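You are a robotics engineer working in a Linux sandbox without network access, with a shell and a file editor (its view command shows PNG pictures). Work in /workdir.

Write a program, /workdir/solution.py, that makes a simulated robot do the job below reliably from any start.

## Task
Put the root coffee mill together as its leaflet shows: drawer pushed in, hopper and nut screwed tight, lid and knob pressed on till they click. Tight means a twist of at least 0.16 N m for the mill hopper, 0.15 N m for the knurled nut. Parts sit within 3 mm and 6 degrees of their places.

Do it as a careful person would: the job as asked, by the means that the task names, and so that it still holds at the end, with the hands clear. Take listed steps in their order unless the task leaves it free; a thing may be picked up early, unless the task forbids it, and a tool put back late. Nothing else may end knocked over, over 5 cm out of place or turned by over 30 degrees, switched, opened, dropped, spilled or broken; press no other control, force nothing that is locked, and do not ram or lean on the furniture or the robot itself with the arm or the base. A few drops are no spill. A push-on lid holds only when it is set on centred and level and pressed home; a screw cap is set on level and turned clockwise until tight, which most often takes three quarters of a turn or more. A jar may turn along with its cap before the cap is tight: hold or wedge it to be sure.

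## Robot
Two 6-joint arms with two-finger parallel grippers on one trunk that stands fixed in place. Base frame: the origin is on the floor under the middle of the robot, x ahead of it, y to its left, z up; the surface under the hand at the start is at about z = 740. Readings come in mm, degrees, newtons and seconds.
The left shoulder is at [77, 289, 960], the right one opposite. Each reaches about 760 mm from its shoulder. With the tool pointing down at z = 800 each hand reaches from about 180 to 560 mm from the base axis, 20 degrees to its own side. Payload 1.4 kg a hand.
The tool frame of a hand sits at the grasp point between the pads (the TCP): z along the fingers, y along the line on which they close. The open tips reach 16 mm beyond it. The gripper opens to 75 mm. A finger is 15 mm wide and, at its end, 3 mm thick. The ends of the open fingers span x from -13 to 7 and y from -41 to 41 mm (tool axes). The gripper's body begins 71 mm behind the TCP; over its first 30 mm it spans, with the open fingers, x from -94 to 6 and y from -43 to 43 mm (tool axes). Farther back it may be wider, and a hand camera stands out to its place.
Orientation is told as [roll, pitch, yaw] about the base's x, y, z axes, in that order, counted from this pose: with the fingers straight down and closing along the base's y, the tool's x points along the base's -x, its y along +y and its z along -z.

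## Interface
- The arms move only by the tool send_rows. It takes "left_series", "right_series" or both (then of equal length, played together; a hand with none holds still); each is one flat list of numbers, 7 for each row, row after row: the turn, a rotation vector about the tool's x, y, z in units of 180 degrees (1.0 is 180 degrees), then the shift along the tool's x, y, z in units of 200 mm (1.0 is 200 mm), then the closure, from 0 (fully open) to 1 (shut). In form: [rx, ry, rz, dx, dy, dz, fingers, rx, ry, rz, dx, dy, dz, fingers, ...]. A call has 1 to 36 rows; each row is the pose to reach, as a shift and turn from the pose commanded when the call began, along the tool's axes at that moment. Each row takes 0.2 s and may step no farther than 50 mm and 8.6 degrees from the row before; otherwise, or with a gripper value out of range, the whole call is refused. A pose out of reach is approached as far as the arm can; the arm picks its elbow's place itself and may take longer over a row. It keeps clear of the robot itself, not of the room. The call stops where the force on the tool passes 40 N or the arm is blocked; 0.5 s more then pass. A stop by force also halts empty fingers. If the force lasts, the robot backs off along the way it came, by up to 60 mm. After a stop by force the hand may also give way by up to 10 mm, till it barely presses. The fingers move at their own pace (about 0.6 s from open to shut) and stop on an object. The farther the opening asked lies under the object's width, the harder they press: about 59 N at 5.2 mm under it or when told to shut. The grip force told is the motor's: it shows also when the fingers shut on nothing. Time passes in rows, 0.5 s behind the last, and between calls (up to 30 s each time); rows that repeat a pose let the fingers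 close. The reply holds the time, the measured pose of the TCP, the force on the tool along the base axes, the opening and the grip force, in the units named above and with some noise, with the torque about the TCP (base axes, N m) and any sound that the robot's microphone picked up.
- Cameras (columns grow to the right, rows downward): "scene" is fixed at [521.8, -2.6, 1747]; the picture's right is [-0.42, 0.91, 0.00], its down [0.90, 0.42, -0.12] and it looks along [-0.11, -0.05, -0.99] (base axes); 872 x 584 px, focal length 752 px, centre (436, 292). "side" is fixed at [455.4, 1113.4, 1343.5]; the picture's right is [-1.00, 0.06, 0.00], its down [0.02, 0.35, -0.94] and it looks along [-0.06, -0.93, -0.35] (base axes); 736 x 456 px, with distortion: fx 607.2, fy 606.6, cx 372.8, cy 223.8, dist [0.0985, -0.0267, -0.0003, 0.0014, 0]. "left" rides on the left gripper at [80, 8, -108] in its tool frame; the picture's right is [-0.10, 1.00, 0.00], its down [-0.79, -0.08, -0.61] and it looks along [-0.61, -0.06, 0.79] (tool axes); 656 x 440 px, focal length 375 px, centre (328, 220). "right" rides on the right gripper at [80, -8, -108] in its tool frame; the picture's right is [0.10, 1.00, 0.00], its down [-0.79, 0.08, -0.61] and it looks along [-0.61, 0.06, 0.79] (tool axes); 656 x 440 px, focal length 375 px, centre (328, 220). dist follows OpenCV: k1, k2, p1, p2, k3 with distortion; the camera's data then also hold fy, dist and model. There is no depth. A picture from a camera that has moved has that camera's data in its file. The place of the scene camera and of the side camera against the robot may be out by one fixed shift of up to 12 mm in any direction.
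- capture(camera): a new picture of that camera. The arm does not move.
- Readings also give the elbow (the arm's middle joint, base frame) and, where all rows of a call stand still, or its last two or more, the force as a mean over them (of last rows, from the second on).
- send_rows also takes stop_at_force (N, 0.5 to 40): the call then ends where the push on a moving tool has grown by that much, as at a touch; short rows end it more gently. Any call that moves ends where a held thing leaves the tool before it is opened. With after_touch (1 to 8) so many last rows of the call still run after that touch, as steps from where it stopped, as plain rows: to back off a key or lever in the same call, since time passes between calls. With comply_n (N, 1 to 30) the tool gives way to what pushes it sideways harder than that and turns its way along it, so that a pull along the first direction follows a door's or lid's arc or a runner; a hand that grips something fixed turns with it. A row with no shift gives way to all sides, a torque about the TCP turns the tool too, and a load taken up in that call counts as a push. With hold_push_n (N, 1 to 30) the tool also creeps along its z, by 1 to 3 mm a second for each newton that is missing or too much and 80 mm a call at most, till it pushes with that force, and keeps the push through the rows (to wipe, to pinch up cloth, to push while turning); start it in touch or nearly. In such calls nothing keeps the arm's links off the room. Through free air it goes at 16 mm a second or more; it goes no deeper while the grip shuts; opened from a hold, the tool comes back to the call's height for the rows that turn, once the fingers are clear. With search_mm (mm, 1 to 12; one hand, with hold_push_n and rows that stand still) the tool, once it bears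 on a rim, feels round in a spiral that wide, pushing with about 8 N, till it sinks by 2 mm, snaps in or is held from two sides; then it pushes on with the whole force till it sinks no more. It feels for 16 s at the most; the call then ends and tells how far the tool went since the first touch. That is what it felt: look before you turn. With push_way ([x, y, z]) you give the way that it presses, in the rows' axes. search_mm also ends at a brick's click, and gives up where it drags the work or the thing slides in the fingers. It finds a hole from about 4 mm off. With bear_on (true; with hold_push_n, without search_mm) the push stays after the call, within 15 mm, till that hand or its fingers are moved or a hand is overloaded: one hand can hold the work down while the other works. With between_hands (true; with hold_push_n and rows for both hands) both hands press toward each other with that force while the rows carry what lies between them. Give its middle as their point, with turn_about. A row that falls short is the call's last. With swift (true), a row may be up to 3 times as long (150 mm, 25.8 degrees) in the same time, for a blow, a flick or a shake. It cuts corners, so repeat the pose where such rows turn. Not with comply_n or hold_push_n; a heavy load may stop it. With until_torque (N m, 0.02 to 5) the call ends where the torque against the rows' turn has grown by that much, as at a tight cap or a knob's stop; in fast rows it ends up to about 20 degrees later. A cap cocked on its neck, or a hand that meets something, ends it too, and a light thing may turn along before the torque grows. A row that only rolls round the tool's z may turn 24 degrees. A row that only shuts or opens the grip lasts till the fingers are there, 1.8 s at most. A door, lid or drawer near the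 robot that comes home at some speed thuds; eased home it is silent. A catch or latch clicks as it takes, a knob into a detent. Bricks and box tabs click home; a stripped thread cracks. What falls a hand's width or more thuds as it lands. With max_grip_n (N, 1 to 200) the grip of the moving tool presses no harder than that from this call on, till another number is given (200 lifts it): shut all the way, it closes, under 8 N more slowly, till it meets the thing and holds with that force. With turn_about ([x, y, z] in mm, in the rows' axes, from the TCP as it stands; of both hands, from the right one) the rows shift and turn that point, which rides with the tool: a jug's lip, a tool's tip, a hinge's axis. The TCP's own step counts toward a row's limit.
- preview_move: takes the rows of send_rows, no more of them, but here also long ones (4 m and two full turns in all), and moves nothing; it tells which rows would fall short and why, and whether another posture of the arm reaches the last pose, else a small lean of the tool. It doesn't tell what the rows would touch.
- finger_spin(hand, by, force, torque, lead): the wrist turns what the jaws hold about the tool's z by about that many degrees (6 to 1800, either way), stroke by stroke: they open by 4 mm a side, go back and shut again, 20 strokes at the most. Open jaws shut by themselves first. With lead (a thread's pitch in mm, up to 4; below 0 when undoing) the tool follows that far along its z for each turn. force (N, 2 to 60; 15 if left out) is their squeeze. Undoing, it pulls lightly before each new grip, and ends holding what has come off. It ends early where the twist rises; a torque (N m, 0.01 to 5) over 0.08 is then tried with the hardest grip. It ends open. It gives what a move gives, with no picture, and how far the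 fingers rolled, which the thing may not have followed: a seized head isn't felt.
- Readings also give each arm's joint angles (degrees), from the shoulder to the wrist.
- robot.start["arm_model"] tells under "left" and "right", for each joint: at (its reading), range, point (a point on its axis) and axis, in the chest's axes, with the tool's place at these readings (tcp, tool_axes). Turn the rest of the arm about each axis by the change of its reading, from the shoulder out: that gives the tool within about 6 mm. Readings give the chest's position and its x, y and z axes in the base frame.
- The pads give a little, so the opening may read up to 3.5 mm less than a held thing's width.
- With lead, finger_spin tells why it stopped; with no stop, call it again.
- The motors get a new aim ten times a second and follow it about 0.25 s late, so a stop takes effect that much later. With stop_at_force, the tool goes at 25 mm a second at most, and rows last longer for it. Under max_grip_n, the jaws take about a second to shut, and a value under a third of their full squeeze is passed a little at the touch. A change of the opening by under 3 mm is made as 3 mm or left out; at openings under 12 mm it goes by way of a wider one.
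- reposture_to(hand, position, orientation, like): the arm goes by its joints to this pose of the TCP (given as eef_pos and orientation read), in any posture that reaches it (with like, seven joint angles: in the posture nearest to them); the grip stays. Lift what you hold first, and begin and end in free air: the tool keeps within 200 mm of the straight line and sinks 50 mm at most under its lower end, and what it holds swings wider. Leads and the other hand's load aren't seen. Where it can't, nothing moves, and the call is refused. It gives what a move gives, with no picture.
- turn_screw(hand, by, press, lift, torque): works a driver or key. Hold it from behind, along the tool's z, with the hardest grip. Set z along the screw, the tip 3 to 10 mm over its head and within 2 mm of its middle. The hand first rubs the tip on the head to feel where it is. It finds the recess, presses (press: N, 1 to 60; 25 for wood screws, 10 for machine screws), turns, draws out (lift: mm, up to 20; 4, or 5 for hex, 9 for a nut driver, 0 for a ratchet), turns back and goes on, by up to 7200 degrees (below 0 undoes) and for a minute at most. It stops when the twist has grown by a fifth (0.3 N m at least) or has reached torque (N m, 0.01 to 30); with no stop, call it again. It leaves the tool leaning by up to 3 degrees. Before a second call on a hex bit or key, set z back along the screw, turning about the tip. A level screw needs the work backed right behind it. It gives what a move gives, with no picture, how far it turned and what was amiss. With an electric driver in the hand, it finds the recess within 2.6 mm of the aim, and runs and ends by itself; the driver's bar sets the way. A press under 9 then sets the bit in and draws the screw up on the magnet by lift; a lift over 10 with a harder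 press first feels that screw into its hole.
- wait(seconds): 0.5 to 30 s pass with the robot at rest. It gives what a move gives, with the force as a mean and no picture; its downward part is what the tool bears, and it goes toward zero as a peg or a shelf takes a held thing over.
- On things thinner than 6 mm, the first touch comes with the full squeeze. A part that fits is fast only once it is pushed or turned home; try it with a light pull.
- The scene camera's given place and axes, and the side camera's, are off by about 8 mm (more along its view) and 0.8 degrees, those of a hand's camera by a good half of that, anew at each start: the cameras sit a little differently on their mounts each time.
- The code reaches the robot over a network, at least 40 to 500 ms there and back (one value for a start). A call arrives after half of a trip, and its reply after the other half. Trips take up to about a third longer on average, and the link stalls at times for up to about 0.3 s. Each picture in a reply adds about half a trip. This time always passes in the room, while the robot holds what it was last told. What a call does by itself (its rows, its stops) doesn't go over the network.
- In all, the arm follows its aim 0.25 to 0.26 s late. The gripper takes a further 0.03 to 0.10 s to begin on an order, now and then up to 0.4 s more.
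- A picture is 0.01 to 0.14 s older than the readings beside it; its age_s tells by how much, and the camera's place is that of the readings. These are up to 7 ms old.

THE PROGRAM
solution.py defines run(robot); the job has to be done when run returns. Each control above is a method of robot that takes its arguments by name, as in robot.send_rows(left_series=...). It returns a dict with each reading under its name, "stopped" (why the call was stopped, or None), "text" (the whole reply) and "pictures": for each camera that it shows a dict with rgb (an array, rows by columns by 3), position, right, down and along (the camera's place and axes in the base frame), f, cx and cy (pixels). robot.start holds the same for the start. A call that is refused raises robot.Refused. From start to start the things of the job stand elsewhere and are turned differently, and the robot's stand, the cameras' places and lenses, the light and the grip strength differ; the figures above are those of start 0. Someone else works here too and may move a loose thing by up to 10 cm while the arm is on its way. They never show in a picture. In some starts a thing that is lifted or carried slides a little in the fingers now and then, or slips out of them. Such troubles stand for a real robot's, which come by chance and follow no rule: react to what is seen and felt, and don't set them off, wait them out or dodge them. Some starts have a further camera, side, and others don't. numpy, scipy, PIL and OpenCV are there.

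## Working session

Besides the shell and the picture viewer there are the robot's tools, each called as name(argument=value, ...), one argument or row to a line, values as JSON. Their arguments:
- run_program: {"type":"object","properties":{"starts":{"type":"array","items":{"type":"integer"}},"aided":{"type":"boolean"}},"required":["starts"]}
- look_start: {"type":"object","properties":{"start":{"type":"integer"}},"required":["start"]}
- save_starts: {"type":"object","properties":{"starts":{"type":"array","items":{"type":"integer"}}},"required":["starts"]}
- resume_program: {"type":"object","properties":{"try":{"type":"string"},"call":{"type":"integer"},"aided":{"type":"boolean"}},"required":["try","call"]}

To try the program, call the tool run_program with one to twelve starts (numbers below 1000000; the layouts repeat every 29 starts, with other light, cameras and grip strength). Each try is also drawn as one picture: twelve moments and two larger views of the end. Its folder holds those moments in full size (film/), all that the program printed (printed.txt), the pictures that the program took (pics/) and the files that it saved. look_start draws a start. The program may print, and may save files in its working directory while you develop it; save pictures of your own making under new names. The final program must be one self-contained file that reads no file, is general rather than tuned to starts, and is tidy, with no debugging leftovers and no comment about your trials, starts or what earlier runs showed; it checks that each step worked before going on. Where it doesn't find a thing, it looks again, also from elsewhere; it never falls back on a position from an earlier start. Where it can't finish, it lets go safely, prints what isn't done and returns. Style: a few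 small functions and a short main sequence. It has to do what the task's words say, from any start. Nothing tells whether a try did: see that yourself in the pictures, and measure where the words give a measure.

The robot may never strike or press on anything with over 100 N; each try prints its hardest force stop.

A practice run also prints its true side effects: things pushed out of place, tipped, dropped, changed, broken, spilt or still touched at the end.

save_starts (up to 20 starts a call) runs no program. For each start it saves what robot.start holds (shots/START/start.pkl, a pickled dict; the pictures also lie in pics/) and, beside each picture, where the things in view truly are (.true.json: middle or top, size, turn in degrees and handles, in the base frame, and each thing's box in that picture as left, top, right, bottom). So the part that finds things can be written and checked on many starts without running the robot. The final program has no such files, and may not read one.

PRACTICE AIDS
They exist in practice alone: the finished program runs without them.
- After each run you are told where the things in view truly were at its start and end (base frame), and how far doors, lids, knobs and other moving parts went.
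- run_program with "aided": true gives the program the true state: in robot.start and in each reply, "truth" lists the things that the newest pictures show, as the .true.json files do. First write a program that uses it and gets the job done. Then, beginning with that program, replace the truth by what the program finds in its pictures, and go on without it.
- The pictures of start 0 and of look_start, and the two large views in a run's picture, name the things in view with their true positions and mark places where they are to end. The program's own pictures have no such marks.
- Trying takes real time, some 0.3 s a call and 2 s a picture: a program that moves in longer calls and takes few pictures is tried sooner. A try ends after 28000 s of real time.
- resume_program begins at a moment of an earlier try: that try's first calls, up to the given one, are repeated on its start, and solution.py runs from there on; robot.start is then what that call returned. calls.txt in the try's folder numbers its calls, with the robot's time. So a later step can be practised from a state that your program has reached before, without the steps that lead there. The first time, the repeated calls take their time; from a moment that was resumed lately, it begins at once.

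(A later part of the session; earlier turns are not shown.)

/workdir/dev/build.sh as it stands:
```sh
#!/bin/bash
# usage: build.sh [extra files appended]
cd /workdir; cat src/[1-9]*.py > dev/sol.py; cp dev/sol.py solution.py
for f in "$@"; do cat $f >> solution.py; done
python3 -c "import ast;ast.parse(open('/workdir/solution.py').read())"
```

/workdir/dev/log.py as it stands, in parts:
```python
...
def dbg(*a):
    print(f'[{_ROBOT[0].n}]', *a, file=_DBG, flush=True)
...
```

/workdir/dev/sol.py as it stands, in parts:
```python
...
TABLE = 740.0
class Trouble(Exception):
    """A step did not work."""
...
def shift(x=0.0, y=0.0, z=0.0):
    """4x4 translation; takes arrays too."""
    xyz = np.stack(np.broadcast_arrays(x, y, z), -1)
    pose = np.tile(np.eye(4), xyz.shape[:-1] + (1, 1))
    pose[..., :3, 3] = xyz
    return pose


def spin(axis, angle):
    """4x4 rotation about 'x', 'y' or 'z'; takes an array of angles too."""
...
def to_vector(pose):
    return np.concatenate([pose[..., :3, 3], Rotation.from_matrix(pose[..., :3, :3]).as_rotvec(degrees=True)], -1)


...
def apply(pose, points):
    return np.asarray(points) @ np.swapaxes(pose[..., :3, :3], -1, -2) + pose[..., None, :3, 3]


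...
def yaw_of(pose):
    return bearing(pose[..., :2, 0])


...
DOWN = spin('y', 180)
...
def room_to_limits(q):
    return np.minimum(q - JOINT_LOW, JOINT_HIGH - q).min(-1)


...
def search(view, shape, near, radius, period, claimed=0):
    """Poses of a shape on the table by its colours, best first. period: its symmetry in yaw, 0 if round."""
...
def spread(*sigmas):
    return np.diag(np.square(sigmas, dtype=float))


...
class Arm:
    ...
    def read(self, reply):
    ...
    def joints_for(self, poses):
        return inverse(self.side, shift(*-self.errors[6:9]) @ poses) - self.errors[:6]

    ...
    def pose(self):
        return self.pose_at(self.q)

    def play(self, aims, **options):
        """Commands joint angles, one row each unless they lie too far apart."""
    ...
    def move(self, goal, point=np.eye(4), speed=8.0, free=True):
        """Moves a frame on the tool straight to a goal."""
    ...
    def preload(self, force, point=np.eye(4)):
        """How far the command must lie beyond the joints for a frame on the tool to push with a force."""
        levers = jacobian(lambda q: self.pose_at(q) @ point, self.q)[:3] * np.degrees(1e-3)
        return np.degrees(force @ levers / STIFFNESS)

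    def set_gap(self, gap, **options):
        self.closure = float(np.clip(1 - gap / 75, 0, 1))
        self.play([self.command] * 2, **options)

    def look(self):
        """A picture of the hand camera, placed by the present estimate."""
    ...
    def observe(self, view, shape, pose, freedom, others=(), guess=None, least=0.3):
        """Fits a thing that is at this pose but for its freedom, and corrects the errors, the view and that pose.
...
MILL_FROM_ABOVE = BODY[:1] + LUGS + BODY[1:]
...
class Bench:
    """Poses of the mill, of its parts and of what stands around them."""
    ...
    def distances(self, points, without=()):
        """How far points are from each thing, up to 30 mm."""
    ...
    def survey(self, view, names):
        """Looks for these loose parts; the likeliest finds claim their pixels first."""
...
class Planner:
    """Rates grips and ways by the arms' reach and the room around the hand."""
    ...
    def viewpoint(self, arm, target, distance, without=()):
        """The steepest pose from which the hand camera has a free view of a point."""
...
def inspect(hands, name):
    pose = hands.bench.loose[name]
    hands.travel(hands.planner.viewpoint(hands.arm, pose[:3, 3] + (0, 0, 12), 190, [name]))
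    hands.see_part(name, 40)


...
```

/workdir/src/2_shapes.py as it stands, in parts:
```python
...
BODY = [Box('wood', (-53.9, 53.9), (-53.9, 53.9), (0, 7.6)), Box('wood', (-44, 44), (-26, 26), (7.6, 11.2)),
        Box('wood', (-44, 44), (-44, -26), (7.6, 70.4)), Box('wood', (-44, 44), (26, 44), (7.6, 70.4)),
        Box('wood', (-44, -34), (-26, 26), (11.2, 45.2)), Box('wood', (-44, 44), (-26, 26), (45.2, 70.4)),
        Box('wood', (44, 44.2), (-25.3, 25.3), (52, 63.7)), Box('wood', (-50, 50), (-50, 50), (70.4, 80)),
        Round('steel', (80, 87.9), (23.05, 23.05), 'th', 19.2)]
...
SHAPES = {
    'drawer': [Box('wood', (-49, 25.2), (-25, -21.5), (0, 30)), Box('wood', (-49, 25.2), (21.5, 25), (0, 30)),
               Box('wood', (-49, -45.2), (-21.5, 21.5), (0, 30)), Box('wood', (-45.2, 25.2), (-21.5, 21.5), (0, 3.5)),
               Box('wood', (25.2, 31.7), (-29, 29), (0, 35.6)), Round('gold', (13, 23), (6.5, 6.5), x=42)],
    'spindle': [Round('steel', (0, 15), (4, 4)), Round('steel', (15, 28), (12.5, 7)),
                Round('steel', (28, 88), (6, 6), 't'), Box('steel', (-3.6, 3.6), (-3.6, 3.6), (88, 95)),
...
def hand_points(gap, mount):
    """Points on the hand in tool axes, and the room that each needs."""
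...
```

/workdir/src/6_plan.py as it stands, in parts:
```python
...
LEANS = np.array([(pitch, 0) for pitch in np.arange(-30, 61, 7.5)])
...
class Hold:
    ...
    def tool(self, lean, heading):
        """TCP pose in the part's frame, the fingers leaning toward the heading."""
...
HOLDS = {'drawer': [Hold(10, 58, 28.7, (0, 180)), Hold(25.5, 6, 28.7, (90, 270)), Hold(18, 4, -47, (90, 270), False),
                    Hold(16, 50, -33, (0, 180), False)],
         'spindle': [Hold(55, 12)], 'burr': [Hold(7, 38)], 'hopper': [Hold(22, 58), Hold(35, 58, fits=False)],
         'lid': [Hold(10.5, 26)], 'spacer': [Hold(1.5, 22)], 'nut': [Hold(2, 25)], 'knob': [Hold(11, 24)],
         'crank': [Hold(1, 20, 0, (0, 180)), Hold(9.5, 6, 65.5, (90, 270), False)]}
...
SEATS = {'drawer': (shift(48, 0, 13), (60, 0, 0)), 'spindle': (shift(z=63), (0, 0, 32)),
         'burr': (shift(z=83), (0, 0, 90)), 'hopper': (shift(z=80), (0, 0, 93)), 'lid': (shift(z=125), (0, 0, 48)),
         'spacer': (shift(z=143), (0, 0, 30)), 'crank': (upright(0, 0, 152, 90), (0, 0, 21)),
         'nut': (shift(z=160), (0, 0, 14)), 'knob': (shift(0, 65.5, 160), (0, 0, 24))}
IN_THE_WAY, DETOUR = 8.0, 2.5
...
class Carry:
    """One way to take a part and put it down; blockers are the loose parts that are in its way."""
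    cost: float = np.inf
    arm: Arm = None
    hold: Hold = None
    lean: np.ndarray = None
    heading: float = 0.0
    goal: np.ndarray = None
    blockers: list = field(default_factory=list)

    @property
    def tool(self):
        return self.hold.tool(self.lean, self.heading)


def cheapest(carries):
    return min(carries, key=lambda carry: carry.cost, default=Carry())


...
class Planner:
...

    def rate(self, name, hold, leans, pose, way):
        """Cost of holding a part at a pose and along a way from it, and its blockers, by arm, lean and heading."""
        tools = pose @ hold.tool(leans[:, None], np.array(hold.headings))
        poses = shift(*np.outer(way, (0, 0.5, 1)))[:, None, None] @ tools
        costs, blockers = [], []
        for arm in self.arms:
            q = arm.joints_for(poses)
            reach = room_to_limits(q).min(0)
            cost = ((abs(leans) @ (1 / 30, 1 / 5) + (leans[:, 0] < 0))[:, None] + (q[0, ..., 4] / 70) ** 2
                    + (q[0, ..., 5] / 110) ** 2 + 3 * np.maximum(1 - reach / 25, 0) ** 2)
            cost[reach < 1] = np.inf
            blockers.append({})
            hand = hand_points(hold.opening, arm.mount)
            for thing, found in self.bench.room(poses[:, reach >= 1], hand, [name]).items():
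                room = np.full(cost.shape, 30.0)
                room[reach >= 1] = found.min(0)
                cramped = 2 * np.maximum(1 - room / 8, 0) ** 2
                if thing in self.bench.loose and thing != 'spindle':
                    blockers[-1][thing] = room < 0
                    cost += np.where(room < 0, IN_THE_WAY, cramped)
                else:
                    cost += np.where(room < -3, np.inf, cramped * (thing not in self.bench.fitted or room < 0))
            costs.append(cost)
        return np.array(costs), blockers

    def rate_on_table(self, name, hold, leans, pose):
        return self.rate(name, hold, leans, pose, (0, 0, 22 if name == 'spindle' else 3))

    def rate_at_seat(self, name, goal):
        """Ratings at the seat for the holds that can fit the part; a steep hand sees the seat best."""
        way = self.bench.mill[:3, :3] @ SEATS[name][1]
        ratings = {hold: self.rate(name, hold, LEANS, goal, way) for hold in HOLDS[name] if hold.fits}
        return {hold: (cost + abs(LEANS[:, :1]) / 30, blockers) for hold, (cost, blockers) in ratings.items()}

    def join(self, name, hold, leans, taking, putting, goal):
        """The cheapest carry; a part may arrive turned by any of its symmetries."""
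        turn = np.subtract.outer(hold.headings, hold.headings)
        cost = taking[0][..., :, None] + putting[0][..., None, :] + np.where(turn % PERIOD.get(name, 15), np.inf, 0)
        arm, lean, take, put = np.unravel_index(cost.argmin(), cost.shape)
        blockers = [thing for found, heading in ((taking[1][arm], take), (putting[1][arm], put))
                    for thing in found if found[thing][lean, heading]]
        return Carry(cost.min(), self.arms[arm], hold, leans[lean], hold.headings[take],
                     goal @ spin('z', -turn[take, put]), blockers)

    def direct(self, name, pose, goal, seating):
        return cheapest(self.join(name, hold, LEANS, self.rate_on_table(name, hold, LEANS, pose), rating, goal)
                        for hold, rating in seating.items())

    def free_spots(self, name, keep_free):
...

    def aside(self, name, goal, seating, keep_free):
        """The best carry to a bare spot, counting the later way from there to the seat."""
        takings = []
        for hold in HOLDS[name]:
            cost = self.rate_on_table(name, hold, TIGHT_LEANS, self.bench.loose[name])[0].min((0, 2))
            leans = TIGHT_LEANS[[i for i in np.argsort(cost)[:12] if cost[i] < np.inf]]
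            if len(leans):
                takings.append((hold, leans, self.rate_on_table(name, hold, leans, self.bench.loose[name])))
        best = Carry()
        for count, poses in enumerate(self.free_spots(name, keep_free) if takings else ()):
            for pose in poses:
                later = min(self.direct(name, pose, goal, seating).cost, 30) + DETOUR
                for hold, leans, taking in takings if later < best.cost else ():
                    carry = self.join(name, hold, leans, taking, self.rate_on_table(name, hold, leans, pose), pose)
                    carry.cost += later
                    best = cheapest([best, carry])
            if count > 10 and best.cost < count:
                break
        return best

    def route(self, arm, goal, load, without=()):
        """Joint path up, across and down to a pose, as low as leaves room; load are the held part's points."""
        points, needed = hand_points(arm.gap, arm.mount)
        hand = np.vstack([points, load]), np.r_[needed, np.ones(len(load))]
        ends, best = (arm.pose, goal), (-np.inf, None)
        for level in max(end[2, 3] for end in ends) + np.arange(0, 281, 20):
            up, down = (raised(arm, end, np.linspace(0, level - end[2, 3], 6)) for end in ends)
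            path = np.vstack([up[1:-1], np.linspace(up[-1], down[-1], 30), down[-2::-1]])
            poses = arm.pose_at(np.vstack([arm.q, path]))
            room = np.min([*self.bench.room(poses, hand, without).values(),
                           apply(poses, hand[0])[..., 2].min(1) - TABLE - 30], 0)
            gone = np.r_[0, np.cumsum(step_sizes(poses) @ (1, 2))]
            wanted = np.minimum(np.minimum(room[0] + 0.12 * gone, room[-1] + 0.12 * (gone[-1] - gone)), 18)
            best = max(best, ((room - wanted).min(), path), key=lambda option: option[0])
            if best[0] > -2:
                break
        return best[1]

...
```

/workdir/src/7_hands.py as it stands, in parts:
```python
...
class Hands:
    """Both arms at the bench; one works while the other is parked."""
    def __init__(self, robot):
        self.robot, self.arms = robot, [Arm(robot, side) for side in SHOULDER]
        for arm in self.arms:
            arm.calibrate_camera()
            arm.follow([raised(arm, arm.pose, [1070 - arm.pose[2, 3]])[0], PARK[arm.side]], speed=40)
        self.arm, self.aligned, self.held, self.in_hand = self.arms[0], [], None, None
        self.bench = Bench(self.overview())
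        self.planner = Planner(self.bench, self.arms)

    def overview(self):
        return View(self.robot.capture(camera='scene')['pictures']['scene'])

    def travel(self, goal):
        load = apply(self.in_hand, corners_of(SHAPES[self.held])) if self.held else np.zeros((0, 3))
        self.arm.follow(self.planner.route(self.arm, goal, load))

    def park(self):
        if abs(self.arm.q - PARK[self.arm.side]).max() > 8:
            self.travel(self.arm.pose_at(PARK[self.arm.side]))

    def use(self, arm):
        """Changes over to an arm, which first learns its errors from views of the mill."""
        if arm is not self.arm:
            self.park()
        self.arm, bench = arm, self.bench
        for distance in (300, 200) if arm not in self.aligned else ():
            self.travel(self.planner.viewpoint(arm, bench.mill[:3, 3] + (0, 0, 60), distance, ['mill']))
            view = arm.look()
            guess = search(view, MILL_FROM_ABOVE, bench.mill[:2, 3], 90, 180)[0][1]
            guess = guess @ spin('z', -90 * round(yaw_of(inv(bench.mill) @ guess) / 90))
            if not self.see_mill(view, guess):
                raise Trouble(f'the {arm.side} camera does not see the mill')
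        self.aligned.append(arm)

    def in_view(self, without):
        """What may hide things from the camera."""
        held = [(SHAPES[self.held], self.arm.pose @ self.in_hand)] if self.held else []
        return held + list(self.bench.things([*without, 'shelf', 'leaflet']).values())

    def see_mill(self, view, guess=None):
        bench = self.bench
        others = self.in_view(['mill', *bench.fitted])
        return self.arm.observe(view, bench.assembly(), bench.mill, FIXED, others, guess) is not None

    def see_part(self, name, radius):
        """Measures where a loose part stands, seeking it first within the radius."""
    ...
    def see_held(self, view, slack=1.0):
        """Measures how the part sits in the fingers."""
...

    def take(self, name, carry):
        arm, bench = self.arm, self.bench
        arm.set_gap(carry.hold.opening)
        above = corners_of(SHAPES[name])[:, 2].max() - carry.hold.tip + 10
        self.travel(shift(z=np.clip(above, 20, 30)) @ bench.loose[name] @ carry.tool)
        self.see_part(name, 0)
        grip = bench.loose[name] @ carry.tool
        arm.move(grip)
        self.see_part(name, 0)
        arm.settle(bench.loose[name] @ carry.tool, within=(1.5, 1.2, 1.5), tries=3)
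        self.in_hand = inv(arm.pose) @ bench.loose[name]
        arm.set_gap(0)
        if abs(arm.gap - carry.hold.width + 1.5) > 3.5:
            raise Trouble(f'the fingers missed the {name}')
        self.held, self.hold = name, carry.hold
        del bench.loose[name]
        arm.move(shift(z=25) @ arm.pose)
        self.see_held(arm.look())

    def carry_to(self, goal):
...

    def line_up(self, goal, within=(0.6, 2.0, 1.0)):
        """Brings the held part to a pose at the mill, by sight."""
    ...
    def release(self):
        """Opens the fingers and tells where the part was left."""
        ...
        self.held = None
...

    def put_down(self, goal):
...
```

```bash
cd /workdir; tail -n +6 runs/014_start0/dbg.txt | cut -c1-170 | grep -v "fit lid"
```

```text
[7]   follow r 98 miss [ 0.8  1.2 -3.1] 
[8]   fit mill s=0.60 n=1082 d=[ 0.3  0.3 -0.5 -0.5  0.3 -0.8]
[9]   follow r 17 miss [ 0.4 -0.2  2.5] 
[10]   fit mill s=0.61 n=763 d=[-0.6 -0.1  0.6 -0.  -0.1 -0. ]
[11]   follow r 26 miss [ 0.   0.1 -1.4] 
[12]   fit mill s=0.58 n=1068 d=[ 0.6  2.1 -0.   0.1  0.1  0.1]
[12] t=45 take lid
[14]   follow r 35 miss [-1.1 -0.4 -1.1] 
[15]   fit mill s=0.56 n=381 d=[-0.9  1.7  1.4  0.3 -0.   0.2]
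[16]   follow r 3 miss [ 3.1 -0.3  4. ] 
[17]   fit mill s=0.56 n=327 d=[-0.   0.3 -0.   0.1 -0.1 -0.1]
[18]   follow r 0 miss [ 0.1 -0.1  0.9] 
[20]   follow r 3 miss [-0.2  0.  -1.9] 
[21] t=65 put_down
[22]   follow r 37 miss [-1.  -0.3 -0.7] 
[23]   follow r 3 miss [0.7 0.3 0.9] contact
[23] t=77 release
[25]   follow r 4 miss [-0.4 -0.1  0.4] 
[25] drawer left [0. 0.] 270 1.675906523256751 []
[25] t=82 use
[27]   follow r 76 miss [-1.6  0.7  2.9] 
[29]   follow l 117 miss [-0.   2.3 -4.7] 
[30]   fit mill s=0.59 n=1114 d=[ 1.1 -2.7 -4.8 -0.1  2.6  0.2]
[31]   follow l 23 miss [-0.2 -0.3 -0.8] 
[32]   fit mill s=0.49 n=995 d=[-1.7  1.6  1.2 -0.   0.  -0.2]
[33]   follow l 18 miss [ 0.3 -0.1 -0.8] 
[34]   fit mill s=0.55 n=260 d=[-3.6 -1.9 -3.5  0.1  0.3 -0.2]
[34]   fit drawer s=0.58 n=593 d=[-0.9  0.2  1.1 -0.  -0.1  0.1]
[34] t=112 take drawer
[36]   follow l 54 miss [-0.9 -0.  -0.2] 
[37]   fit drawer s=0.56 n=571 d=[-0.5  0.  -0.1  0.   0.3 -0. ]
[38]   follow l 2 miss [-0.1  0.3  0.7] 
[39]   fit drawer s=0.57 n=556 d=[-0.1 -0.1  0.   0.2 -0.1 -0.1]
[41]   follow l 4 miss [ 0.7  0.  -2.1] 
[42]   fit drawer s=0.59 n=467 d=[-0.3  0.5 -0.3 -0.2 -0.3 -0.2]
[43]   follow l 27 miss [-1.  -0.5 -0.4] 
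[43] t=135 line_up
[44]   fit mill s=0.50 n=461 d=[ 0.9 -1.2  1.3 -0.6  0.2 -0.1]
[44]   fit drawer s=0.50 n=467 d=[-0.1 -0.1  0.  -0.1  0.1 -0. ]
[45]   follow l 4 miss [0.8 0.4 1.3] 
[46]   follow l 0 miss [ 0.3  0.2 -0.1] 
[47]   fit mill s=0.49 n=496 d=[-0.5  0.   0.1 -0.2  0.1 -0.1]
[47]   fit drawer s=0.52 n=467 d=[-0.  -0.   0.1  0.1  0.  -0. ]
[48]   follow l 0 miss [-0.7 -0.3 -1. ] 
[49]   follow l 0 miss [-0.3 -0.2 -1.5] 
[50]   follow l 0 miss [ 0.2  0.  -0.3] 
[51]   fit mill s=0.51 n=506 d=[ 0.2 -0.1  0.3 -0.1 -0.  -0.1]
[51]   fit drawer s=0.52 n=467 d=[-0.   0.  -0.1  0.   0.   0. ]
[51]    AT  [99.   0.  12.4] [-0. -0.] yaw -0.0 gap 5.7 F [ 3.2 -1.9 -0.9] lag [ 0. -0. -0.  0. -0. -0.]
[52]   follow l 8 miss [-1.1  0.5  1.7] contact
[53]   fit mill s=0.53 n=508 d=[-0.3 -0.5  0.1 -0.1 -0.2  0. ]
[53]   fit drawer s=0.56 n=365 d=[ 0.  -0.  -0.1  0.   0.  -0.1]
[53]    AT  [84.4 -0.6 14.8] [ 0.3 -0.2] yaw -0.1 gap 5.7 F [ 2.3 -1.8  0.1] lag [-0.1  0.3 -0.2 -0.2  0.3 -0.2]
```

```bash
cd /workdir; python3 - <<'E'
p='src/7_hands.py'; s=open(p).read()
s=s.replace('''        self.arm, self.aligned, self.held, self.in_hand = self.arms[0], [], None, None
        self.bench = Bench(self.overview())
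        self.planner = Planner(self.bench, self.arms)
''','''        self.arm, self.held, self.hold, self.in_hand = self.arms[0], None, None, None
        self.bench = Bench(self.overview())
        self.planner = Planner(self.bench, self.arms)
        self.bench.survey(self.bench.overview, list(SHAPES))
        for arm in self.arms:
            self.align(arm)
''')
i=s.index("    def use("); j=s.index("    def in_view(")
s=s[:i]+'''    def use(self, arm):
        if arm is not self.arm:
            self.park()
        self.arm = arm

    def align(self, arm):
        """Lets an arm learn its errors from views of the mill."""
        bench = self.bench
        self.use(arm)
        for distance in (300, 200):
            self.travel(self.planner.viewpoint(arm, bench.mill[:3, 3] + (0, 0, 60), distance, ['mill']))
            view = arm.look()
            guess = search(view, MILL_FROM_ABOVE, bench.mill[:2, 3], 90, 180)[0][1]
            guess = guess @ spin('z', -90 * round(yaw_of(inv(bench.mill) @ guess) / 90))
            if not self.see_mill(view, guess):
                raise Trouble(f'the {arm.side} camera does not see the mill')

'''+s[j:]
open(p,'w').write(s)
E
sed -i '/b.survey(b.overview/d' /tmp/e1.py; dev/build.sh /tmp/e1.py dev/log.py
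```

```text
(no output)
```

run_program(
  starts=[0],
)

```text
start 0: the program crashed; ended at 79 s after 22 calls; force stops 0; side effects: none; picture: runs/015_start0/film.png
truly, at the start (base frame, mm): mill drawer middle [452.0, 117.0, 758.0], turned -143.0 degrees; burr spindle middle [376.0, -180.0, 794.0], turned -166.0 degrees; ring burr middle [597.0, -118.0, 748.0], turned 80.0 degrees; spacer ring middle [425.0, 39.0, 744.0], turned -42.0 degrees; mill crank middle [332.0, 39.0, 753.0], turned 14.0 degrees; mill hopper middle [651.0, -40.0, 765.0], turned -172.0 degrees; hopper lid middle [403.0, -62.0, 749.0], turned -170.0 degrees; knurled nut middle [280.0, -126.0, 748.0], turned 88.0 degrees; crank knob middle [581.0, 102.0, 754.0], turned -159.0 degrees; spindle block middle [376.0, -180.0, 748.0], turned -166.0 degrees; roof peg middle [181.0, -380.0, 760.0], turned -135.0 degrees; peg block middle [164.0, -397.0, 751.0], turned -135.0 degrees; coffee mill leaflet middle [665.0, -279.0, 873.0], turned -131.0 degrees; vent cowl middle [206.0, -475.0, 755.0], turned -135.0 degrees; root coffee carton middle [627.0, 278.0, 750.0], turned -38.0 degrees
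truly, at the end (base frame, mm): mill drawer middle [452.0, 117.0, 758.0], turned -143.0 degrees; burr spindle middle [376.0, -180.0, 794.0], turned -166.0 degrees; ring burr middle [597.0, -118.0, 748.0], turned 80.0 degrees; spacer ring middle [425.0, 39.0, 744.0], turned -42.0 degrees; mill crank middle [332.0, 39.0, 753.0], turned 14.0 degrees; mill hopper middle [651.0, -40.0, 765.0], turned -172.0 degrees; hopper lid middle [328.0, -77.0, 749.0], turned -171.0 degrees; knurled nut middle [280.0, -126.0, 748.0], turned 88.0 degrees; crank knob middle [581.0, 102.0, 754.0], turned -159.0 degrees; spindle block middle [376.0, -180.0, 748.0], turned -166.0 degrees; coffee mill leaflet middle [665.0, -279.0, 873.0], turned -131.0 degrees; roof peg middle [181.0, -380.0, 760.0], turned -135.0 degrees; root coffee carton middle [627.0, 278.0, 750.0], turned -38.0 degrees; wrapped soap middle [733.0, 179.0, 749.0], turned -50.0 degrees; peg block middle [164.0, -397.0, 751.0], turned -135.0 degrees
Traceback (most recent call last):
  File "solution.py", line 1261, in run
    return _run(_Log(robot))
  File "solution.py", line 1183, in run
    if n in b.loose and n!='drawer' and d.min()<8: set_aside(h,n,lane)
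                                                   ~~~~~~~~~^^^^^^^^^^
  File "solution.py", line 1157, in set_aside
    hands.take(name, carry)
    ~~~~~~~~~~^^^^^^^^^^^^^
  File "solution.py", line 1251, in traced
    return fn(self, *a, **k)
  File "solution.py", line 1091, in take
    self.see_part(name, 0)
    ~~~~~~~~~~~~~^^^^^^^^^
  File "solution.py", line 1071, in see_part
    raise Trouble(f'the {name} is not where it was')
<run_path>.Trouble: the lid is not where it was
```

```bash
cd /workdir; sed -n '/\] drawer /,$p' runs/015_start0/dbg.txt | cut -c1-170 | grep -v "fit lid"
```

```text
(no output)
```

```bash
cd /workdir; tail -22 runs/015_start0/dbg.txt | cut -c1-170; python3 dev/ov.py 015 17:22 -k2 -g
```

```text
[2]   follow l 107 miss [-0.5 -0.8  0.4] 
[3]   fit fingers s=0.71 n=186 d=[-6.   0.   3.2  0.  -0.1  0. ]
[4]   follow r 102 miss [-0.9 -0.5  0.2] 
[5] t=14 use
[7]   follow l 117 miss [-0.7  1.  -0.5] 
[8]   fit mill s=0.58 n=1107 d=[ 1.4 -2.7 -5.3 -0.1  2.7  0.1]
[9]   follow l 24 miss [ 0.7 -0.4 -2.3] 
[10]   fit mill s=0.49 n=995 d=[-1.8  1.4  1.4 -0.   0.  -0.2]
[10] t=36 use
[12]   follow l 117 miss [-1.9 -0.9  1.5] 
[14]   follow r 98 miss [-0.4  1.2 -5.1] 
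[15]   fit mill s=0.61 n=1085 d=[ 0.3  0.6 -0.7 -0.4  0.3 -0.6]
[16]   follow r 17 miss [-0.6  0.5 -1.9] 
[17]   fit mill s=0.61 n=768 d=[-0.4 -0.8  1.1 -0.1 -0.1 -0.2]
[17] t=62 use
[18]   follow r 26 miss [ 2.  -0.4  3.9] 
[19]   fit mill s=0.60 n=1100 d=[ 0.4  2.6 -0.1  0.1  0.   0.1]
[19]   fit lid s=0.69 n=354 d=[-0.3 -0.1  0.6  0.  -0.   0. ]
[19] t=72 take lid
[21]   follow r 35 miss [-1.3 -1.1 -3.6] 
[22]   fit mill s=0.59 n=373 d=[-0.8  1.5  1.3  0.2 -0.2 -0.1]
[22]   fit lid s=0.03 n=319 d=[-1.4  4.5  0.1  0.  -0.   0. ]
```

View /tmp/a.png

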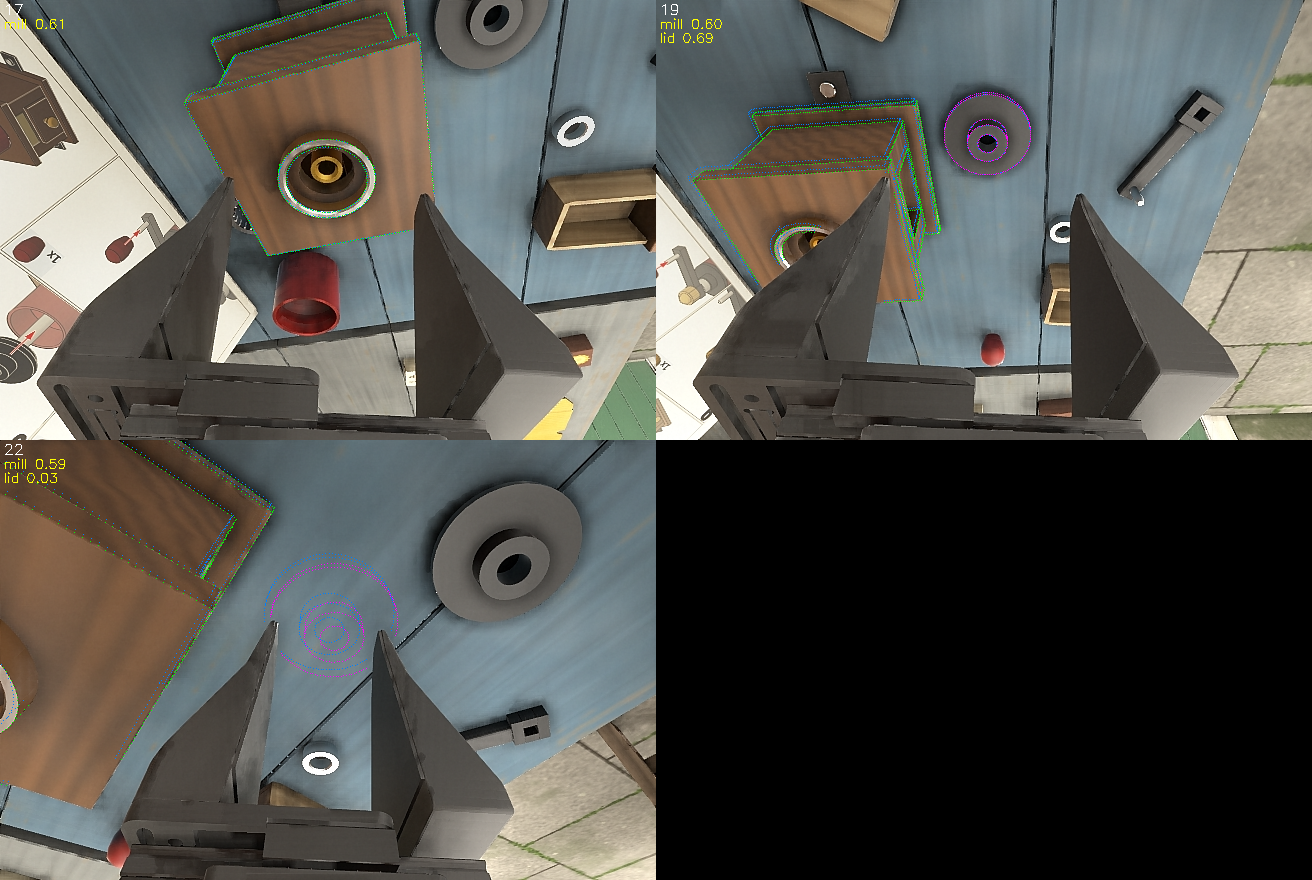

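```bash
cd /workdir; python3 - <<'E'
p='src/6_plan.py'; s=open(p).read()
i=s.index("    def rate(self"); j=s.index("    def rate_on_table(")
s=s[:i]+'''    def rate_poses(self, tools, gap, way, without):
        """Cost of TCP poses and of a straight way from them, and their blockers, for each arm."""
        poses = np.array([shift(*share * np.array(way)) @ tools for share in (0, 0.5, 1)])
        costs, blockers = [], []
        for arm in self.arms:
            q = arm.joints_for(poses)
            reach = room_to_limits(q).min(0)
            cost = (q[0, ..., 4] / 70) ** 2 + (q[0, ..., 5] / 110) ** 2 + 4 * np.maximum(1 - reach / 28, 0) ** 2
            cost[reach < 3] = np.inf
            blockers.append({})
            for thing, found in self.bench.room(poses[:, reach >= 3], hand_points(gap, arm.mount), without).items():
                room = np.full(cost.shape, 30.0)
                room[reach >= 3] = found.min(0)
                cramped = 2 * np.maximum(1 - room / 8, 0) ** 2
                if thing in self.bench.loose and thing != 'spindle':
                    blockers[-1][thing] = room < 0
                    cost += np.where(room < 0, IN_THE_WAY, cramped)
                else:
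                    cost += np.where(room < -3, np.inf, cramped * (thing not in self.bench.fitted or room < 0))
            costs.append(cost)
        return np.array(costs), blockers

    def rate(self, name, hold, leans, pose, way):
        """Ratings for holding a part at a pose, by arm, lean and heading."""
        tools = pose @ hold.tool(leans[:, None], np.array(hold.headings))
        costs, blockers = self.rate_poses(tools, hold.opening, way, [name])
        return costs + (abs(leans) @ (1 / 30, 1 / 5) + (leans[:, 0] < 0))[:, None], blockers

'''+s[j:]
s=s.replace('''    def rate_at_seat(self, name, goal):
        """Ratings at the seat for the holds that can fit the part; a steep hand sees the seat best."""
        way = self.bench.mill[:3, :3] @ SEATS[name][1]
''','''    def seat(self, name):
        return self.bench.mill @ SEATS[name][0]

    def rate_at_seat(self, name):
        """Ratings at the seat for the holds that can fit the part; a steep hand sees the seat best."""
        goal, way = self.seat(name), self.bench.mill[:3, :3] @ SEATS[name][1]
''')
s=s.replace('''    def direct(self, name, pose, goal, seating):
        return cheapest(self.join(name, hold, LEANS, self.rate_on_table(name, hold, LEANS, pose), rating, goal)
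                        for hold, rating in seating.items())
''','''    def direct(self, name, pose, seating):
        takings = {hold: self.rate_on_table(name, hold, LEANS, pose) for hold in seating}
        return cheapest(self.join(name, hold, LEANS, takings[hold], seating[hold], self.seat(name)) for hold in seating)
''')
s=s.replace("def aside(self, name, goal, seating, keep_free):","def aside(self, name, seating, keep_free):").replace("self.direct(name, pose, goal, seating)","self.direct(name, pose, seating)")
s=s.replace("Carry(cost.min(), self.arms[arm]","Carry(cost.min(), name, self.arms[arm]").replace("    cost: float = np.inf\n    arm: Arm","    cost: float = np.inf\n    name: str = ''\n    arm: Arm")
s=s.replace('''    def route(self''','''    def next_carry(self, name):
        """What to move next so that a part gets to its seat: the part itself, or what is in its way."""
        bench, keep_free = self.bench, np.zeros((0, 3))
        seating = self.rate_at_seat(name)
        carry = self.direct(name, bench.loose[name], seating)
        if name == 'drawer':
            keep_free = apply(bench.mill, [(x, y, 12) for x in range(55, 170, 10) for y in range(-30, 31, 10)])
            carry.blockers += [thing for thing, room in bench.distances(keep_free, [name, 'spindle']).items()
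                               if thing in bench.loose and room.min() < 8]
        if name != 'spindle' and carry.cost > min(cost.min() for cost, _ in seating.values()) + 4:
            carry = cheapest([carry, self.aside(name, seating, keep_free)])
        waiting = [name]
        while carry.cost < np.inf and set(carry.blockers) - set(waiting):
            hand = hand_points(carry.hold.opening, carry.arm.mount)[0]
            points = np.vstack([apply(pose @ carry.tool, hand) for pose in (bench.loose[carry.name], carry.goal)])
            keep_free = np.vstack([keep_free, points[points[:, 2] < TABLE + 60]])
            waiting.append(min(set(carry.blockers) - set(waiting)))
            carry = self.aside(waiting[-1], self.rate_at_seat(waiting[-1]), keep_free)
        if carry.cost == np.inf:
            raise Trouble(f'there is no way to take the {waiting[-1]}')
        return carry

    def route(self''')
open(p,'w').write(s)

p='src/7_hands.py'; s=open(p).read()
s=s.replace('''    def travel(self''','''    def survey(self):
        """Finds the loose parts anew with the scene camera."""
        self.park()
        self.bench.overview = self.overview()
        self.bench.survey(self.bench.overview, [name for name in SHAPES if name not in self.bench.fitted])

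    def travel(self''')
s=s.replace('''    def take(self, name, carry):
        arm, bench = self.arm, self.bench
''','''    def inspect(self, name):
        """Looks at a loose part from near; tells how far it is from where it was thought to be."""
        place = self.bench.loose[name][:3, 3]
        self.travel(self.planner.viewpoint(self.arm, place + (0, 0, 12), 190, [name]))
        self.see_part(name, 40)
        return norm(self.bench.loose[name][:3, 3] - place)

    def take(self, carry):
        arm, bench, name = self.arm, self.bench, carry.name
''')
open(p,'w').write(s)
E
cat > src/8_job.py <<'E'


# ---------------------------------------------------------------- the steps of the job

UP = np.array([0, 0, 1.0])


def fetch(hands, name):
    """Takes a part and brings it before its seat; returns the pose it is to have there."""
    for _ in range(10):
        carry = hands.planner.next_carry(name)
        dbg('CARRY', carry.name, carry.arm.side, carry.lean, carry.heading, round(carry.cost, 1), HOLDS[carry.name].index(carry.hold), carry.goal[:3, 3])
        hands.use(carry.arm)
        if hands.inspect(carry.name) > 12:
            continue
        hands.take(carry)
        if carry.goal[2, 3] > TABLE + 5:
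            hands.carry_to(shift(*hands.bench.mill[:3, :3] @ SEATS[name][1]) @ carry.goal)
            return carry.goal
        hands.put_down(carry.goal)
    raise Trouble(f'the way for the {name} could not be cleared')
E
cat > /tmp/e0.py <<'E'


TRACE=[(Hands,n) for n in ('take','line_up','release','put_down','survey')]
def where(h,tag=''):
    p=inv(h.bench.mill)@h.arm.pose@h.in_hand; dbg('   AT',tag,p[:3,3],to_vector(inv(spin('z',yaw_of(p)))@p)[3:5],f'yaw {yaw_of(p):.1f}','gap',h.arm.gap,'F',h.arm.force,'lag',h.arm.command-h.arm.droop-h.arm.q)
def seen(h,tag=''):
    v=h.arm.look(); h.see_mill(v); h.see_held(v); where(h,tag)
def get(h,name):
    for _ in range(4):
        try: return fetch(h,name)
        except Trouble as e: dbg('TROUBLE',e); h.arm.move(shift(z=30)@h.arm.pose); h.survey()
def squeeze(h,forces):
    arm=h.arm; base=arm.command
    for F in forces:
        arm.play(np.linspace(arm.command,base+arm.preload(-F*UP,h.in_hand),5)[1:]); where(h,F)
    arm.play(np.linspace(arm.command,base,8)); seen(h)
def leave(h,name):
    arm=h.arm; h.bench.fitted[name]=h.release(); arm.move(shift(z=40)@arm.pose); h.see_mill(arm.look())
def drawer(h):
    b=h.bench; goal=get(h,'drawer'); arm=h.arm; out=b.mill[:3,0]
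    h.line_up(shift(*51*out)@goal,(0.6,1.0,0.8)); where(h)
    arm.move(shift(*35*out)@goal,h.in_hand,speed=3,free=False); seen(h)
    arm.move(shift(z=-1.5)@goal,h.in_hand,speed=5,free=False); seen(h)
    b.fitted['drawer']=h.release(); arm.move(shift(*10*out)@shift(z=30)@arm.pose)
    tip=shift(-8,0,13); T=b.mill@shift(50.5,0,30)@spin('z',180)@spin('y',-np.array([45,52,60.]))@DOWN@inv(tip)
    c,_=h.planner.rate_poses(T,30,45*out,['drawer']); dbg(c); i,k=np.unravel_index(c.argmin(),c.shape); arm=h.arms[i]; T=T[k]
    h.use(arm); arm.set_gap(30); h.travel(shift(*45*out)@T); h.see_mill(arm.look())
    arm.move(shift(*-2*out)@T,speed=4,free=False); dbg('tip',(inv(b.mill)@arm.pose@tip)[:3,3],arm.force,arm.command-arm.droop-arm.q); arm.look()
    base=arm.command
    for F in (3,6,10):
        arm.play(np.linspace(arm.command,base+arm.preload(-F*out,tip),5)[1:]); dbg(F,'tip',(inv(b.mill)@arm.pose@tip)[:3,3],arm.force,arm.command-arm.droop-arm.q)
    arm.play(np.linspace(arm.command,base,5)); arm.move(shift(*35*out)@T); del b.fitted['drawer']
    v=arm.look(); p=arm.observe(v,SHAPES['drawer'],b.mill@shift(19,0,11.2),spread(3,.5,.5,.1,.1,.5),[(BODY,b.mill)]); dbg((inv(b.mill)@p)[:3,3])
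    b.fitted['drawer']=b.mill@shift(19,0,11.2)
E
cat > /tmp/e1.py <<'E'
def run(robot):
    h=Hands(robot); b=h.bench
    drawer(h)
    goal=get(h,'spindle'); arm=h.arm
    h.line_up(shift(z=19)@goal); where(h)
    arm.move(shift(z=8)@goal,h.in_hand,speed=2,free=False); seen(h)
    arm.move(shift(z=-8)@goal,h.in_hand,speed=3,free=False); seen(h)
    squeeze(h,(4,8,15)); leave(h,'spindle')
    goal=get(h,'burr'); arm=h.arm
    h.line_up(shift(z=90)@goal,(1.5,3,1.5)); arm.move(shift(z=12)@goal,h.in_hand); h.line_up(shift(z=9)@goal); where(h)
    arm.move(shift(z=-4)@goal,h.in_hand,speed=2,free=False); seen(h); leave(h,'burr')
    h.park(); h.overview()
E
dev/build.sh /tmp/e0.py /tmp/e1.py dev/log.py
```

```text
(no output)
```

run_program(
  starts=[0],
)

```text
start 0: the program crashed; ended at 428 s after 147 calls; force stops 0; side effects: none; picture: runs/016_start0/film.png
truly, at the start (base frame, mm): mill drawer middle [452.0, 117.0, 758.0], turned -143.0 degrees; burr spindle middle [376.0, -180.0, 794.0], turned -166.0 degrees; ring burr middle [597.0, -118.0, 748.0], turned 80.0 degrees; spacer ring middle [425.0, 39.0, 744.0], turned -42.0 degrees; mill crank middle [332.0, 39.0, 753.0], turned 14.0 degrees; mill hopper middle [651.0, -40.0, 765.0], turned -172.0 degrees; hopper lid middle [403.0, -62.0, 749.0], turned -170.0 degrees; knurled nut middle [280.0, -126.0, 748.0], turned 88.0 degrees; crank knob middle [581.0, 102.0, 754.0], turned -159.0 degrees; spindle block middle [376.0, -180.0, 748.0], turned -166.0 degrees; roof peg middle [181.0, -380.0, 760.0], turned -135.0 degrees; peg block middle [164.0, -397.0, 751.0], turned -135.0 degrees; coffee mill leaflet middle [665.0, -279.0, 873.0], turned -131.0 degrees; vent cowl middle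 [206.0, -475.0, 755.0], turned -135.0 degrees; root coffee carton middle [627.0, 278.0, 750.0], turned -38.0 degrees
truly, at the end (base frame, mm): mill drawer middle [480.0, -97.0, 770.0], turned -135.0 degrees; burr spindle middle [493.0, -111.0, 856.0], turned -135.0 degrees; ring burr middle [597.0, -118.0, 748.0], turned 80.0 degrees; spacer ring middle [425.0, 39.0, 744.0], turned -42.0 degrees; mill crank middle [332.0, 39.0, 753.0], turned 14.0 degrees; mill hopper middle [651.0, -40.0, 765.0], turned -172.0 degrees; hopper lid middle [285.0, -58.0, 749.0], turned 160.0 degrees; knurled nut middle [280.0, -126.0, 748.0], turned 88.0 degrees; crank knob middle [581.0, 102.0, 754.0], turned -159.0 degrees; root drying tray middle [83.0, -507.0, 751.0], turned -135.0 degrees; vent cowl middle [206.0, -475.0, 755.0], turned -135.0 degrees; roof peg middle [181.0, -380.0, 760.0], turned -135.0 degrees; peg block middle [164.0, -397.0, 751.0], turned -135.0 degrees; drying safe leaflet middle [156.0, -863.0, 873.0], turned -135.0 degrees
Traceback (most recent call last):
  File "solution.py", line 1289, in run
    return _run(_Log(robot))
  File "solution.py", line 1240, in run
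    h.line_up(shift(z=90)@goal,(1.5,3,1.5)); arm.move(shift(z=12)@goal,h.in_hand); h.line_up(shift(z=9)@goal); where(h)
              ~~~~~~~~~~~^~~~~
ValueError: matmul: Input operand 1 does not have enough dimensions (has 0, gufunc core with signature (n?,k),(k,m?)->(n?,m?) requires 1)
```

```bash
cd /workdir; sed -n '/CARRY drawer/,$p' runs/016_start0/dbg.txt | cut -c1-170 | grep -v "follow"
```

```text
[32] CARRY drawer left [30.  0.] 180 3.3 0 [452.9 -72.5 753. ]
[37]   fit mill s=0.45 n=223 d=[-0.6  1.4 -3.8  0.3  0.3  0.1]
[37]   fit drawer s=0.60 n=574 d=[-0.4  0.3  0.8 -0.4  0.  -1.2]
[37] t=127 take
[40]   fit mill s=0.55 n=515 d=[-4.1 -5.7 -1.2 -0.1 -0.3 -0.3]
[40]   fit drawer s=0.53 n=486 d=[ 4.4  3.   0.4 -0.2 -0.3  0.4]
[42]   fit mill s=0.56 n=359 d=[-0.2  0.3 -0.7  0.   0.2  0.2]
[42]   fit drawer s=0.52 n=414 d=[ 0.8 -0.1  0.5  0.1 -0.1 -0. ]
[45]   fit drawer s=0.52 n=364 d=[-0.1  0.6  0.3  0.2  0.2 -0.2]
[46] t=150 line_up
[47]   fit mill s=0.62 n=290 d=[ 2.3 -0.7  1.5 -0.3 -0.1  0.2]
[47]   fit drawer s=0.55 n=364 d=[ 0.   0.2  0.2  0.  -0.1 -0.2]
[50]   fit mill s=0.60 n=301 d=[-0.4 -0.5  0.1 -0.  -0.1 -0. ]
[50]   fit drawer s=0.56 n=364 d=[ 0.   0.1  0.   0.  -0.1 -0.1]
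[53]   fit mill s=0.58 n=304 d=[ 0.1 -0.1  0.  -0.  -0.   0. ]
[53]   fit drawer s=0.57 n=364 d=[ 0.1 -0.  -0.   0.1 -0.1 -0. ]
[53]    AT  [99.3 -0.  12.6] [-0.1 -0.1] yaw -0.1 gap 57.0 F [ 1.8 -1.6  0. ] lag [-0. -0. -0. -0.  0. -0.]
[55]   fit mill s=0.62 n=261 d=[ 0.3 -0.   0.3 -0.  -0.1 -0. ]
[55]   fit drawer s=0.56 n=328 d=[ 0.4 -0.4 -0.2 -0.1 -0.3  0.2]
[55]    AT  [82.   0.6 13. ] [-0.1  0.4] yaw 0.1 gap 57.0 F [ 0.6 -0.2 -0.4] lag [ 0.   0.  -0.   0.2  0.   0. ]
[57]   fit mill s=0.43 n=338 d=[ 0.8 -0.1  0.6 -0.2 -0.2  0.1]
[57]   fit drawer s=0.49 n=190 d=[-0.5  0.5 -0.3  0.8  0.8 -0.1]
[57]    AT  [47.1 -0.3 12.7] [ 0.1 -0.8] yaw -0.1 gap 57.0 F [-0.9  2.5 -1.8] lag [-0.1  0.1  0.   0.4  0.1 -0. ]
[57] t=176 release
[59] [[ 1.3  0.9 10. ]
 [ 2.4  1.5  inf]]
[62]   fit mill s=0.39 n=574 d=[ 1.2  0.8 -0.9  0.5 -0.1  0.1]
[63] tip [54.1 -0.7 23.5] [0.6 0.3 0.4] [-0.  -0.2 -0.  -1.4 -0.2  0.1]
[65] 3 tip [53.2 -0.8 24.2] [-2.4  2.  -0.8] [-0.2 -0.7 -0.8 -4.4 -0.2  0.2]
[66] 6 tip [52.6 -0.3 25.1] [-3.4  3.2 -0.5] [-0.2 -1.  -1.6 -7.6 -0.3  0.3]
[67] 10 tip [51.5 -0.4 26. ] [-7.2  5.9 -1. ] [ -0.3  -1.6  -2.6 -11.6  -0.5   0.3]
[70]   fit drawer s=0.63 n=70 d=[-3.   3.6  1.5 -0.1 -0.   0.1]
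[70] [23.5 -0.1 11.6]
[70] CARRY spindle right [15.  0.] 345 1.6 0 [ 486.9 -106.5  803. ]
[75]   fit mill s=0.41 n=90 d=[-1.7 -0.6 -2.5 -0.1  0.4 -0.1]
[75]   fit other s=0.65 n=375 d=[11.7  4.4 -0.9 -0.1 -0.2 -5.6]
[75] t=225 take
[78]   fit mill s=0.54 n=876 d=[-3.6  1.4 -2.1 -0.6  0.1  0.3]
[78]   fit other s=0.63 n=388 d=[ 3.  -1.6  0.7 -0.  -0.  -0.5]
[80]   fit mill s=0.52 n=693 d=[-0.3  0.9 -0.   0.  -0.   0.1]
[80]   fit other s=0.61 n=388 d=[-0.1 -0.1  0.7 -0.   0.   0. ]
[83]   fit spindle s=0.36 n=80 d=[ 1.5 -0.4  0.9  0.3 -0.  -0. ]
[84] t=250 line_up
[85]   fit mill s=0.68 n=373 d=[ 0.6 -2.   1.1 -0.1 -0.  -0.2]
[85]   fit spindle s=0.44 n=81 d=[ 1.3 -0.1  0.9 -0.1  0.2  0. ]
[89]   fit mill s=0.69 n=439 d=[ 0.1 -0.2  0.3  0.1  0.1 -0.1]
[89]   fit spindle s=0.49 n=79 d=[ 0.1  0.1  0.1  0.1 -0.2 -0. ]
[92]   fit mill s=0.69 n=424 d=[-0.3 -0.2 -0.1 -0.1  0.1 -0. ]
[92]   fit spindle s=0.43 n=78 d=[ 0.5  0.2  0.2  0.2 -0.5 -0. ]
[96]    AT  [-0.6 -0.9 82. ] [-0.1 -0.1] yaw -90.0 gap 10.6 F [3.9 2.6 0.4] lag [ 0.  -0.   0.1  0.   0.   0. ]
[98]   fit mill s=0.64 n=478 d=[-0. -0. -0.  0.  0. -0.]
[98]   fit spindle s=0.40 n=77 d=[ 0.5  0.4  0.2  0.3 -0.5 -0. ]
[98]    AT  [-0.4 -1.6 71.1] [-0.2 -0.8] yaw -89.9 gap 10.6 F [ 4.2  2.3 -0.2] lag [ 0.  -0.  -0.   0.2 -0.1  0. ]
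[100]   fit mill s=0.65 n=497 d=[-0.3 -0.1 -0.5  0.   0.1 -0. ]
[100]   fit spindle s=0.44 n=77 d=[-0.   0.   0.1  0.1 -0.1 -0. ]
[100]    AT  [-0.3 -2.1 65.3] [-0.2 -1. ] yaw -89.9 gap 10.6 F [-3.1 -1.1  0.2] lag [ 0.1  1.   0.3 -0.6 -0.2  0.1]
[101]    AT 4 [-0.1 -1.9 64.9] [-0.1 -1. ] yaw -89.9 gap 10.6 F [-1.9 -1.   4.4] lag [ 0.1  2.3  1.1 -0.1 -0.3  0.1]
[102]    AT 8 [-0.1 -1.4 64.1] [-0.1 -0.9] yaw -89.9 gap 10.6 F [-3.  -1.2  7.8] lag [ 0.1  3.5  1.9  0.4 -0.3  0.1]
[103]    AT 15 [ 0.9 -0.8 63.1] [-0.  -0.7] yaw -89.9 gap 10.6 F [ 1.3  0.5 16.1] lag [-0.   5.8  3.1  1.2 -0.3  0. ]
[105]   fit mill s=0.64 n=494 d=[ 0.   0.4 -0.1  0.   0.   0. ]
[105]   fit spindle s=0.44 n=77 d=[-0.1 -0.   0.1  0.  -0.  -0. ]
[105]    AT  [-0.3 -2.1 65.4] [-0.2 -1. ] yaw -89.9 gap 10.6 F [-4.1 -2.2  1.6] lag [ 0.   1.   0.4 -0.6 -0.3  0.1]
[105] t=299 release
[108]   fit mill s=0.61 n=555 d=[ 0.4 -0.3  0.6  0.1 -0.   0. ]
[108] CARRY burr right [22.5  0. ] 15 4.3 0 [ 486.9 -106.5  823. ]
[110]   fit mill s=0.60 n=1216 d=[-0.9  1.1 -1.   0.1 -0.2  0.2]
[110]   fit burr s=0.58 n=236 d=[-0.1 -0.2  0.6  0.  -0.1 -0. ]
[110] t=311 take
[113]   fit mill s=0.43 n=173 d=[ 0.8  0.   1.6 -0.1 -0.1 -0.2]
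[113] TROUBLE the burr is not where it was
[114] t=322 survey
[117] CARRY burr right [22.5  0. ] 15 4.3 0 [ 486.9 -106.5  823. ]
[120]   fit mill s=0.55 n=1007 d=[-0.7 -0.9 -0.7 -0.1  0.  -0. ]
[120]   fit burr s=0.53 n=236 d=[-0.1 -0.   0.2  0.  -0.   0. ]
[120] t=343 take
[123]   fit mill s=0.43 n=181 d=[ 0.7  0.3 -0.1  0.1 -0.1 -0.2]
[123] TROUBLE the burr is not where it was
[124] t=354 survey
[127] CARRY burr right [22.5  0. ] 15 4.3 0 [ 486.9 -106.5  823. ]
[130]   fit mill s=0.58 n=1245 d=[-1.4  1.4 -0.7  0.2  0.1  0.2]
[130]   fit burr s=0.57 n=236 d=[-0.6 -0.1  0.5  0.  -0.1  0. ]
[130] t=375 take
[133]   fit mill s=0.45 n=176 d=[ 0.8 -0.   0.9  0.  -0.1 -0.1]
[133] TROUBLE the burr is not where it was
[134] t=387 survey
[137] CARRY burr right [22.5  0. ] 15 4.3 0 [ 486.9 -106.5  823. ]
[140]   fit mill s=0.56 n=1026 d=[-0.7 -0.6 -0.5 -0.2  0.   0. ]
[140]   fit burr s=0.57 n=236 d=[ 0.4  0.1  0.1  0.  -0.   0. ]
[140] t=408 take
[143]   fit mill s=0.42 n=185 d=[ 1.  -0.1  0.1  0.1 -0.1 -0.2]
[143] TROUBLE the burr is not where it was
[144] t=418 survey
```

```bash
cd /workdir; python3 dev/ov.py 016 80 89 100 108 -k4 -z2 -w480 -c328,170; cp /tmp/a.png /tmp/b.png;  python3 dev/ov.py 016 70 110 113 -k3 -s0.975; python3 -c "
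import cv2,numpy as np
a,b=cv2.imread('/tmp/b.png'),cv2.imread('/tmp/a.png'); w=min(a.shape[1],b.shape[1]); cv2.imwrite('/tmp/a.png',np.vstack([a[:,:w],b[:,:w]]))"
```

```text
(no output)
```

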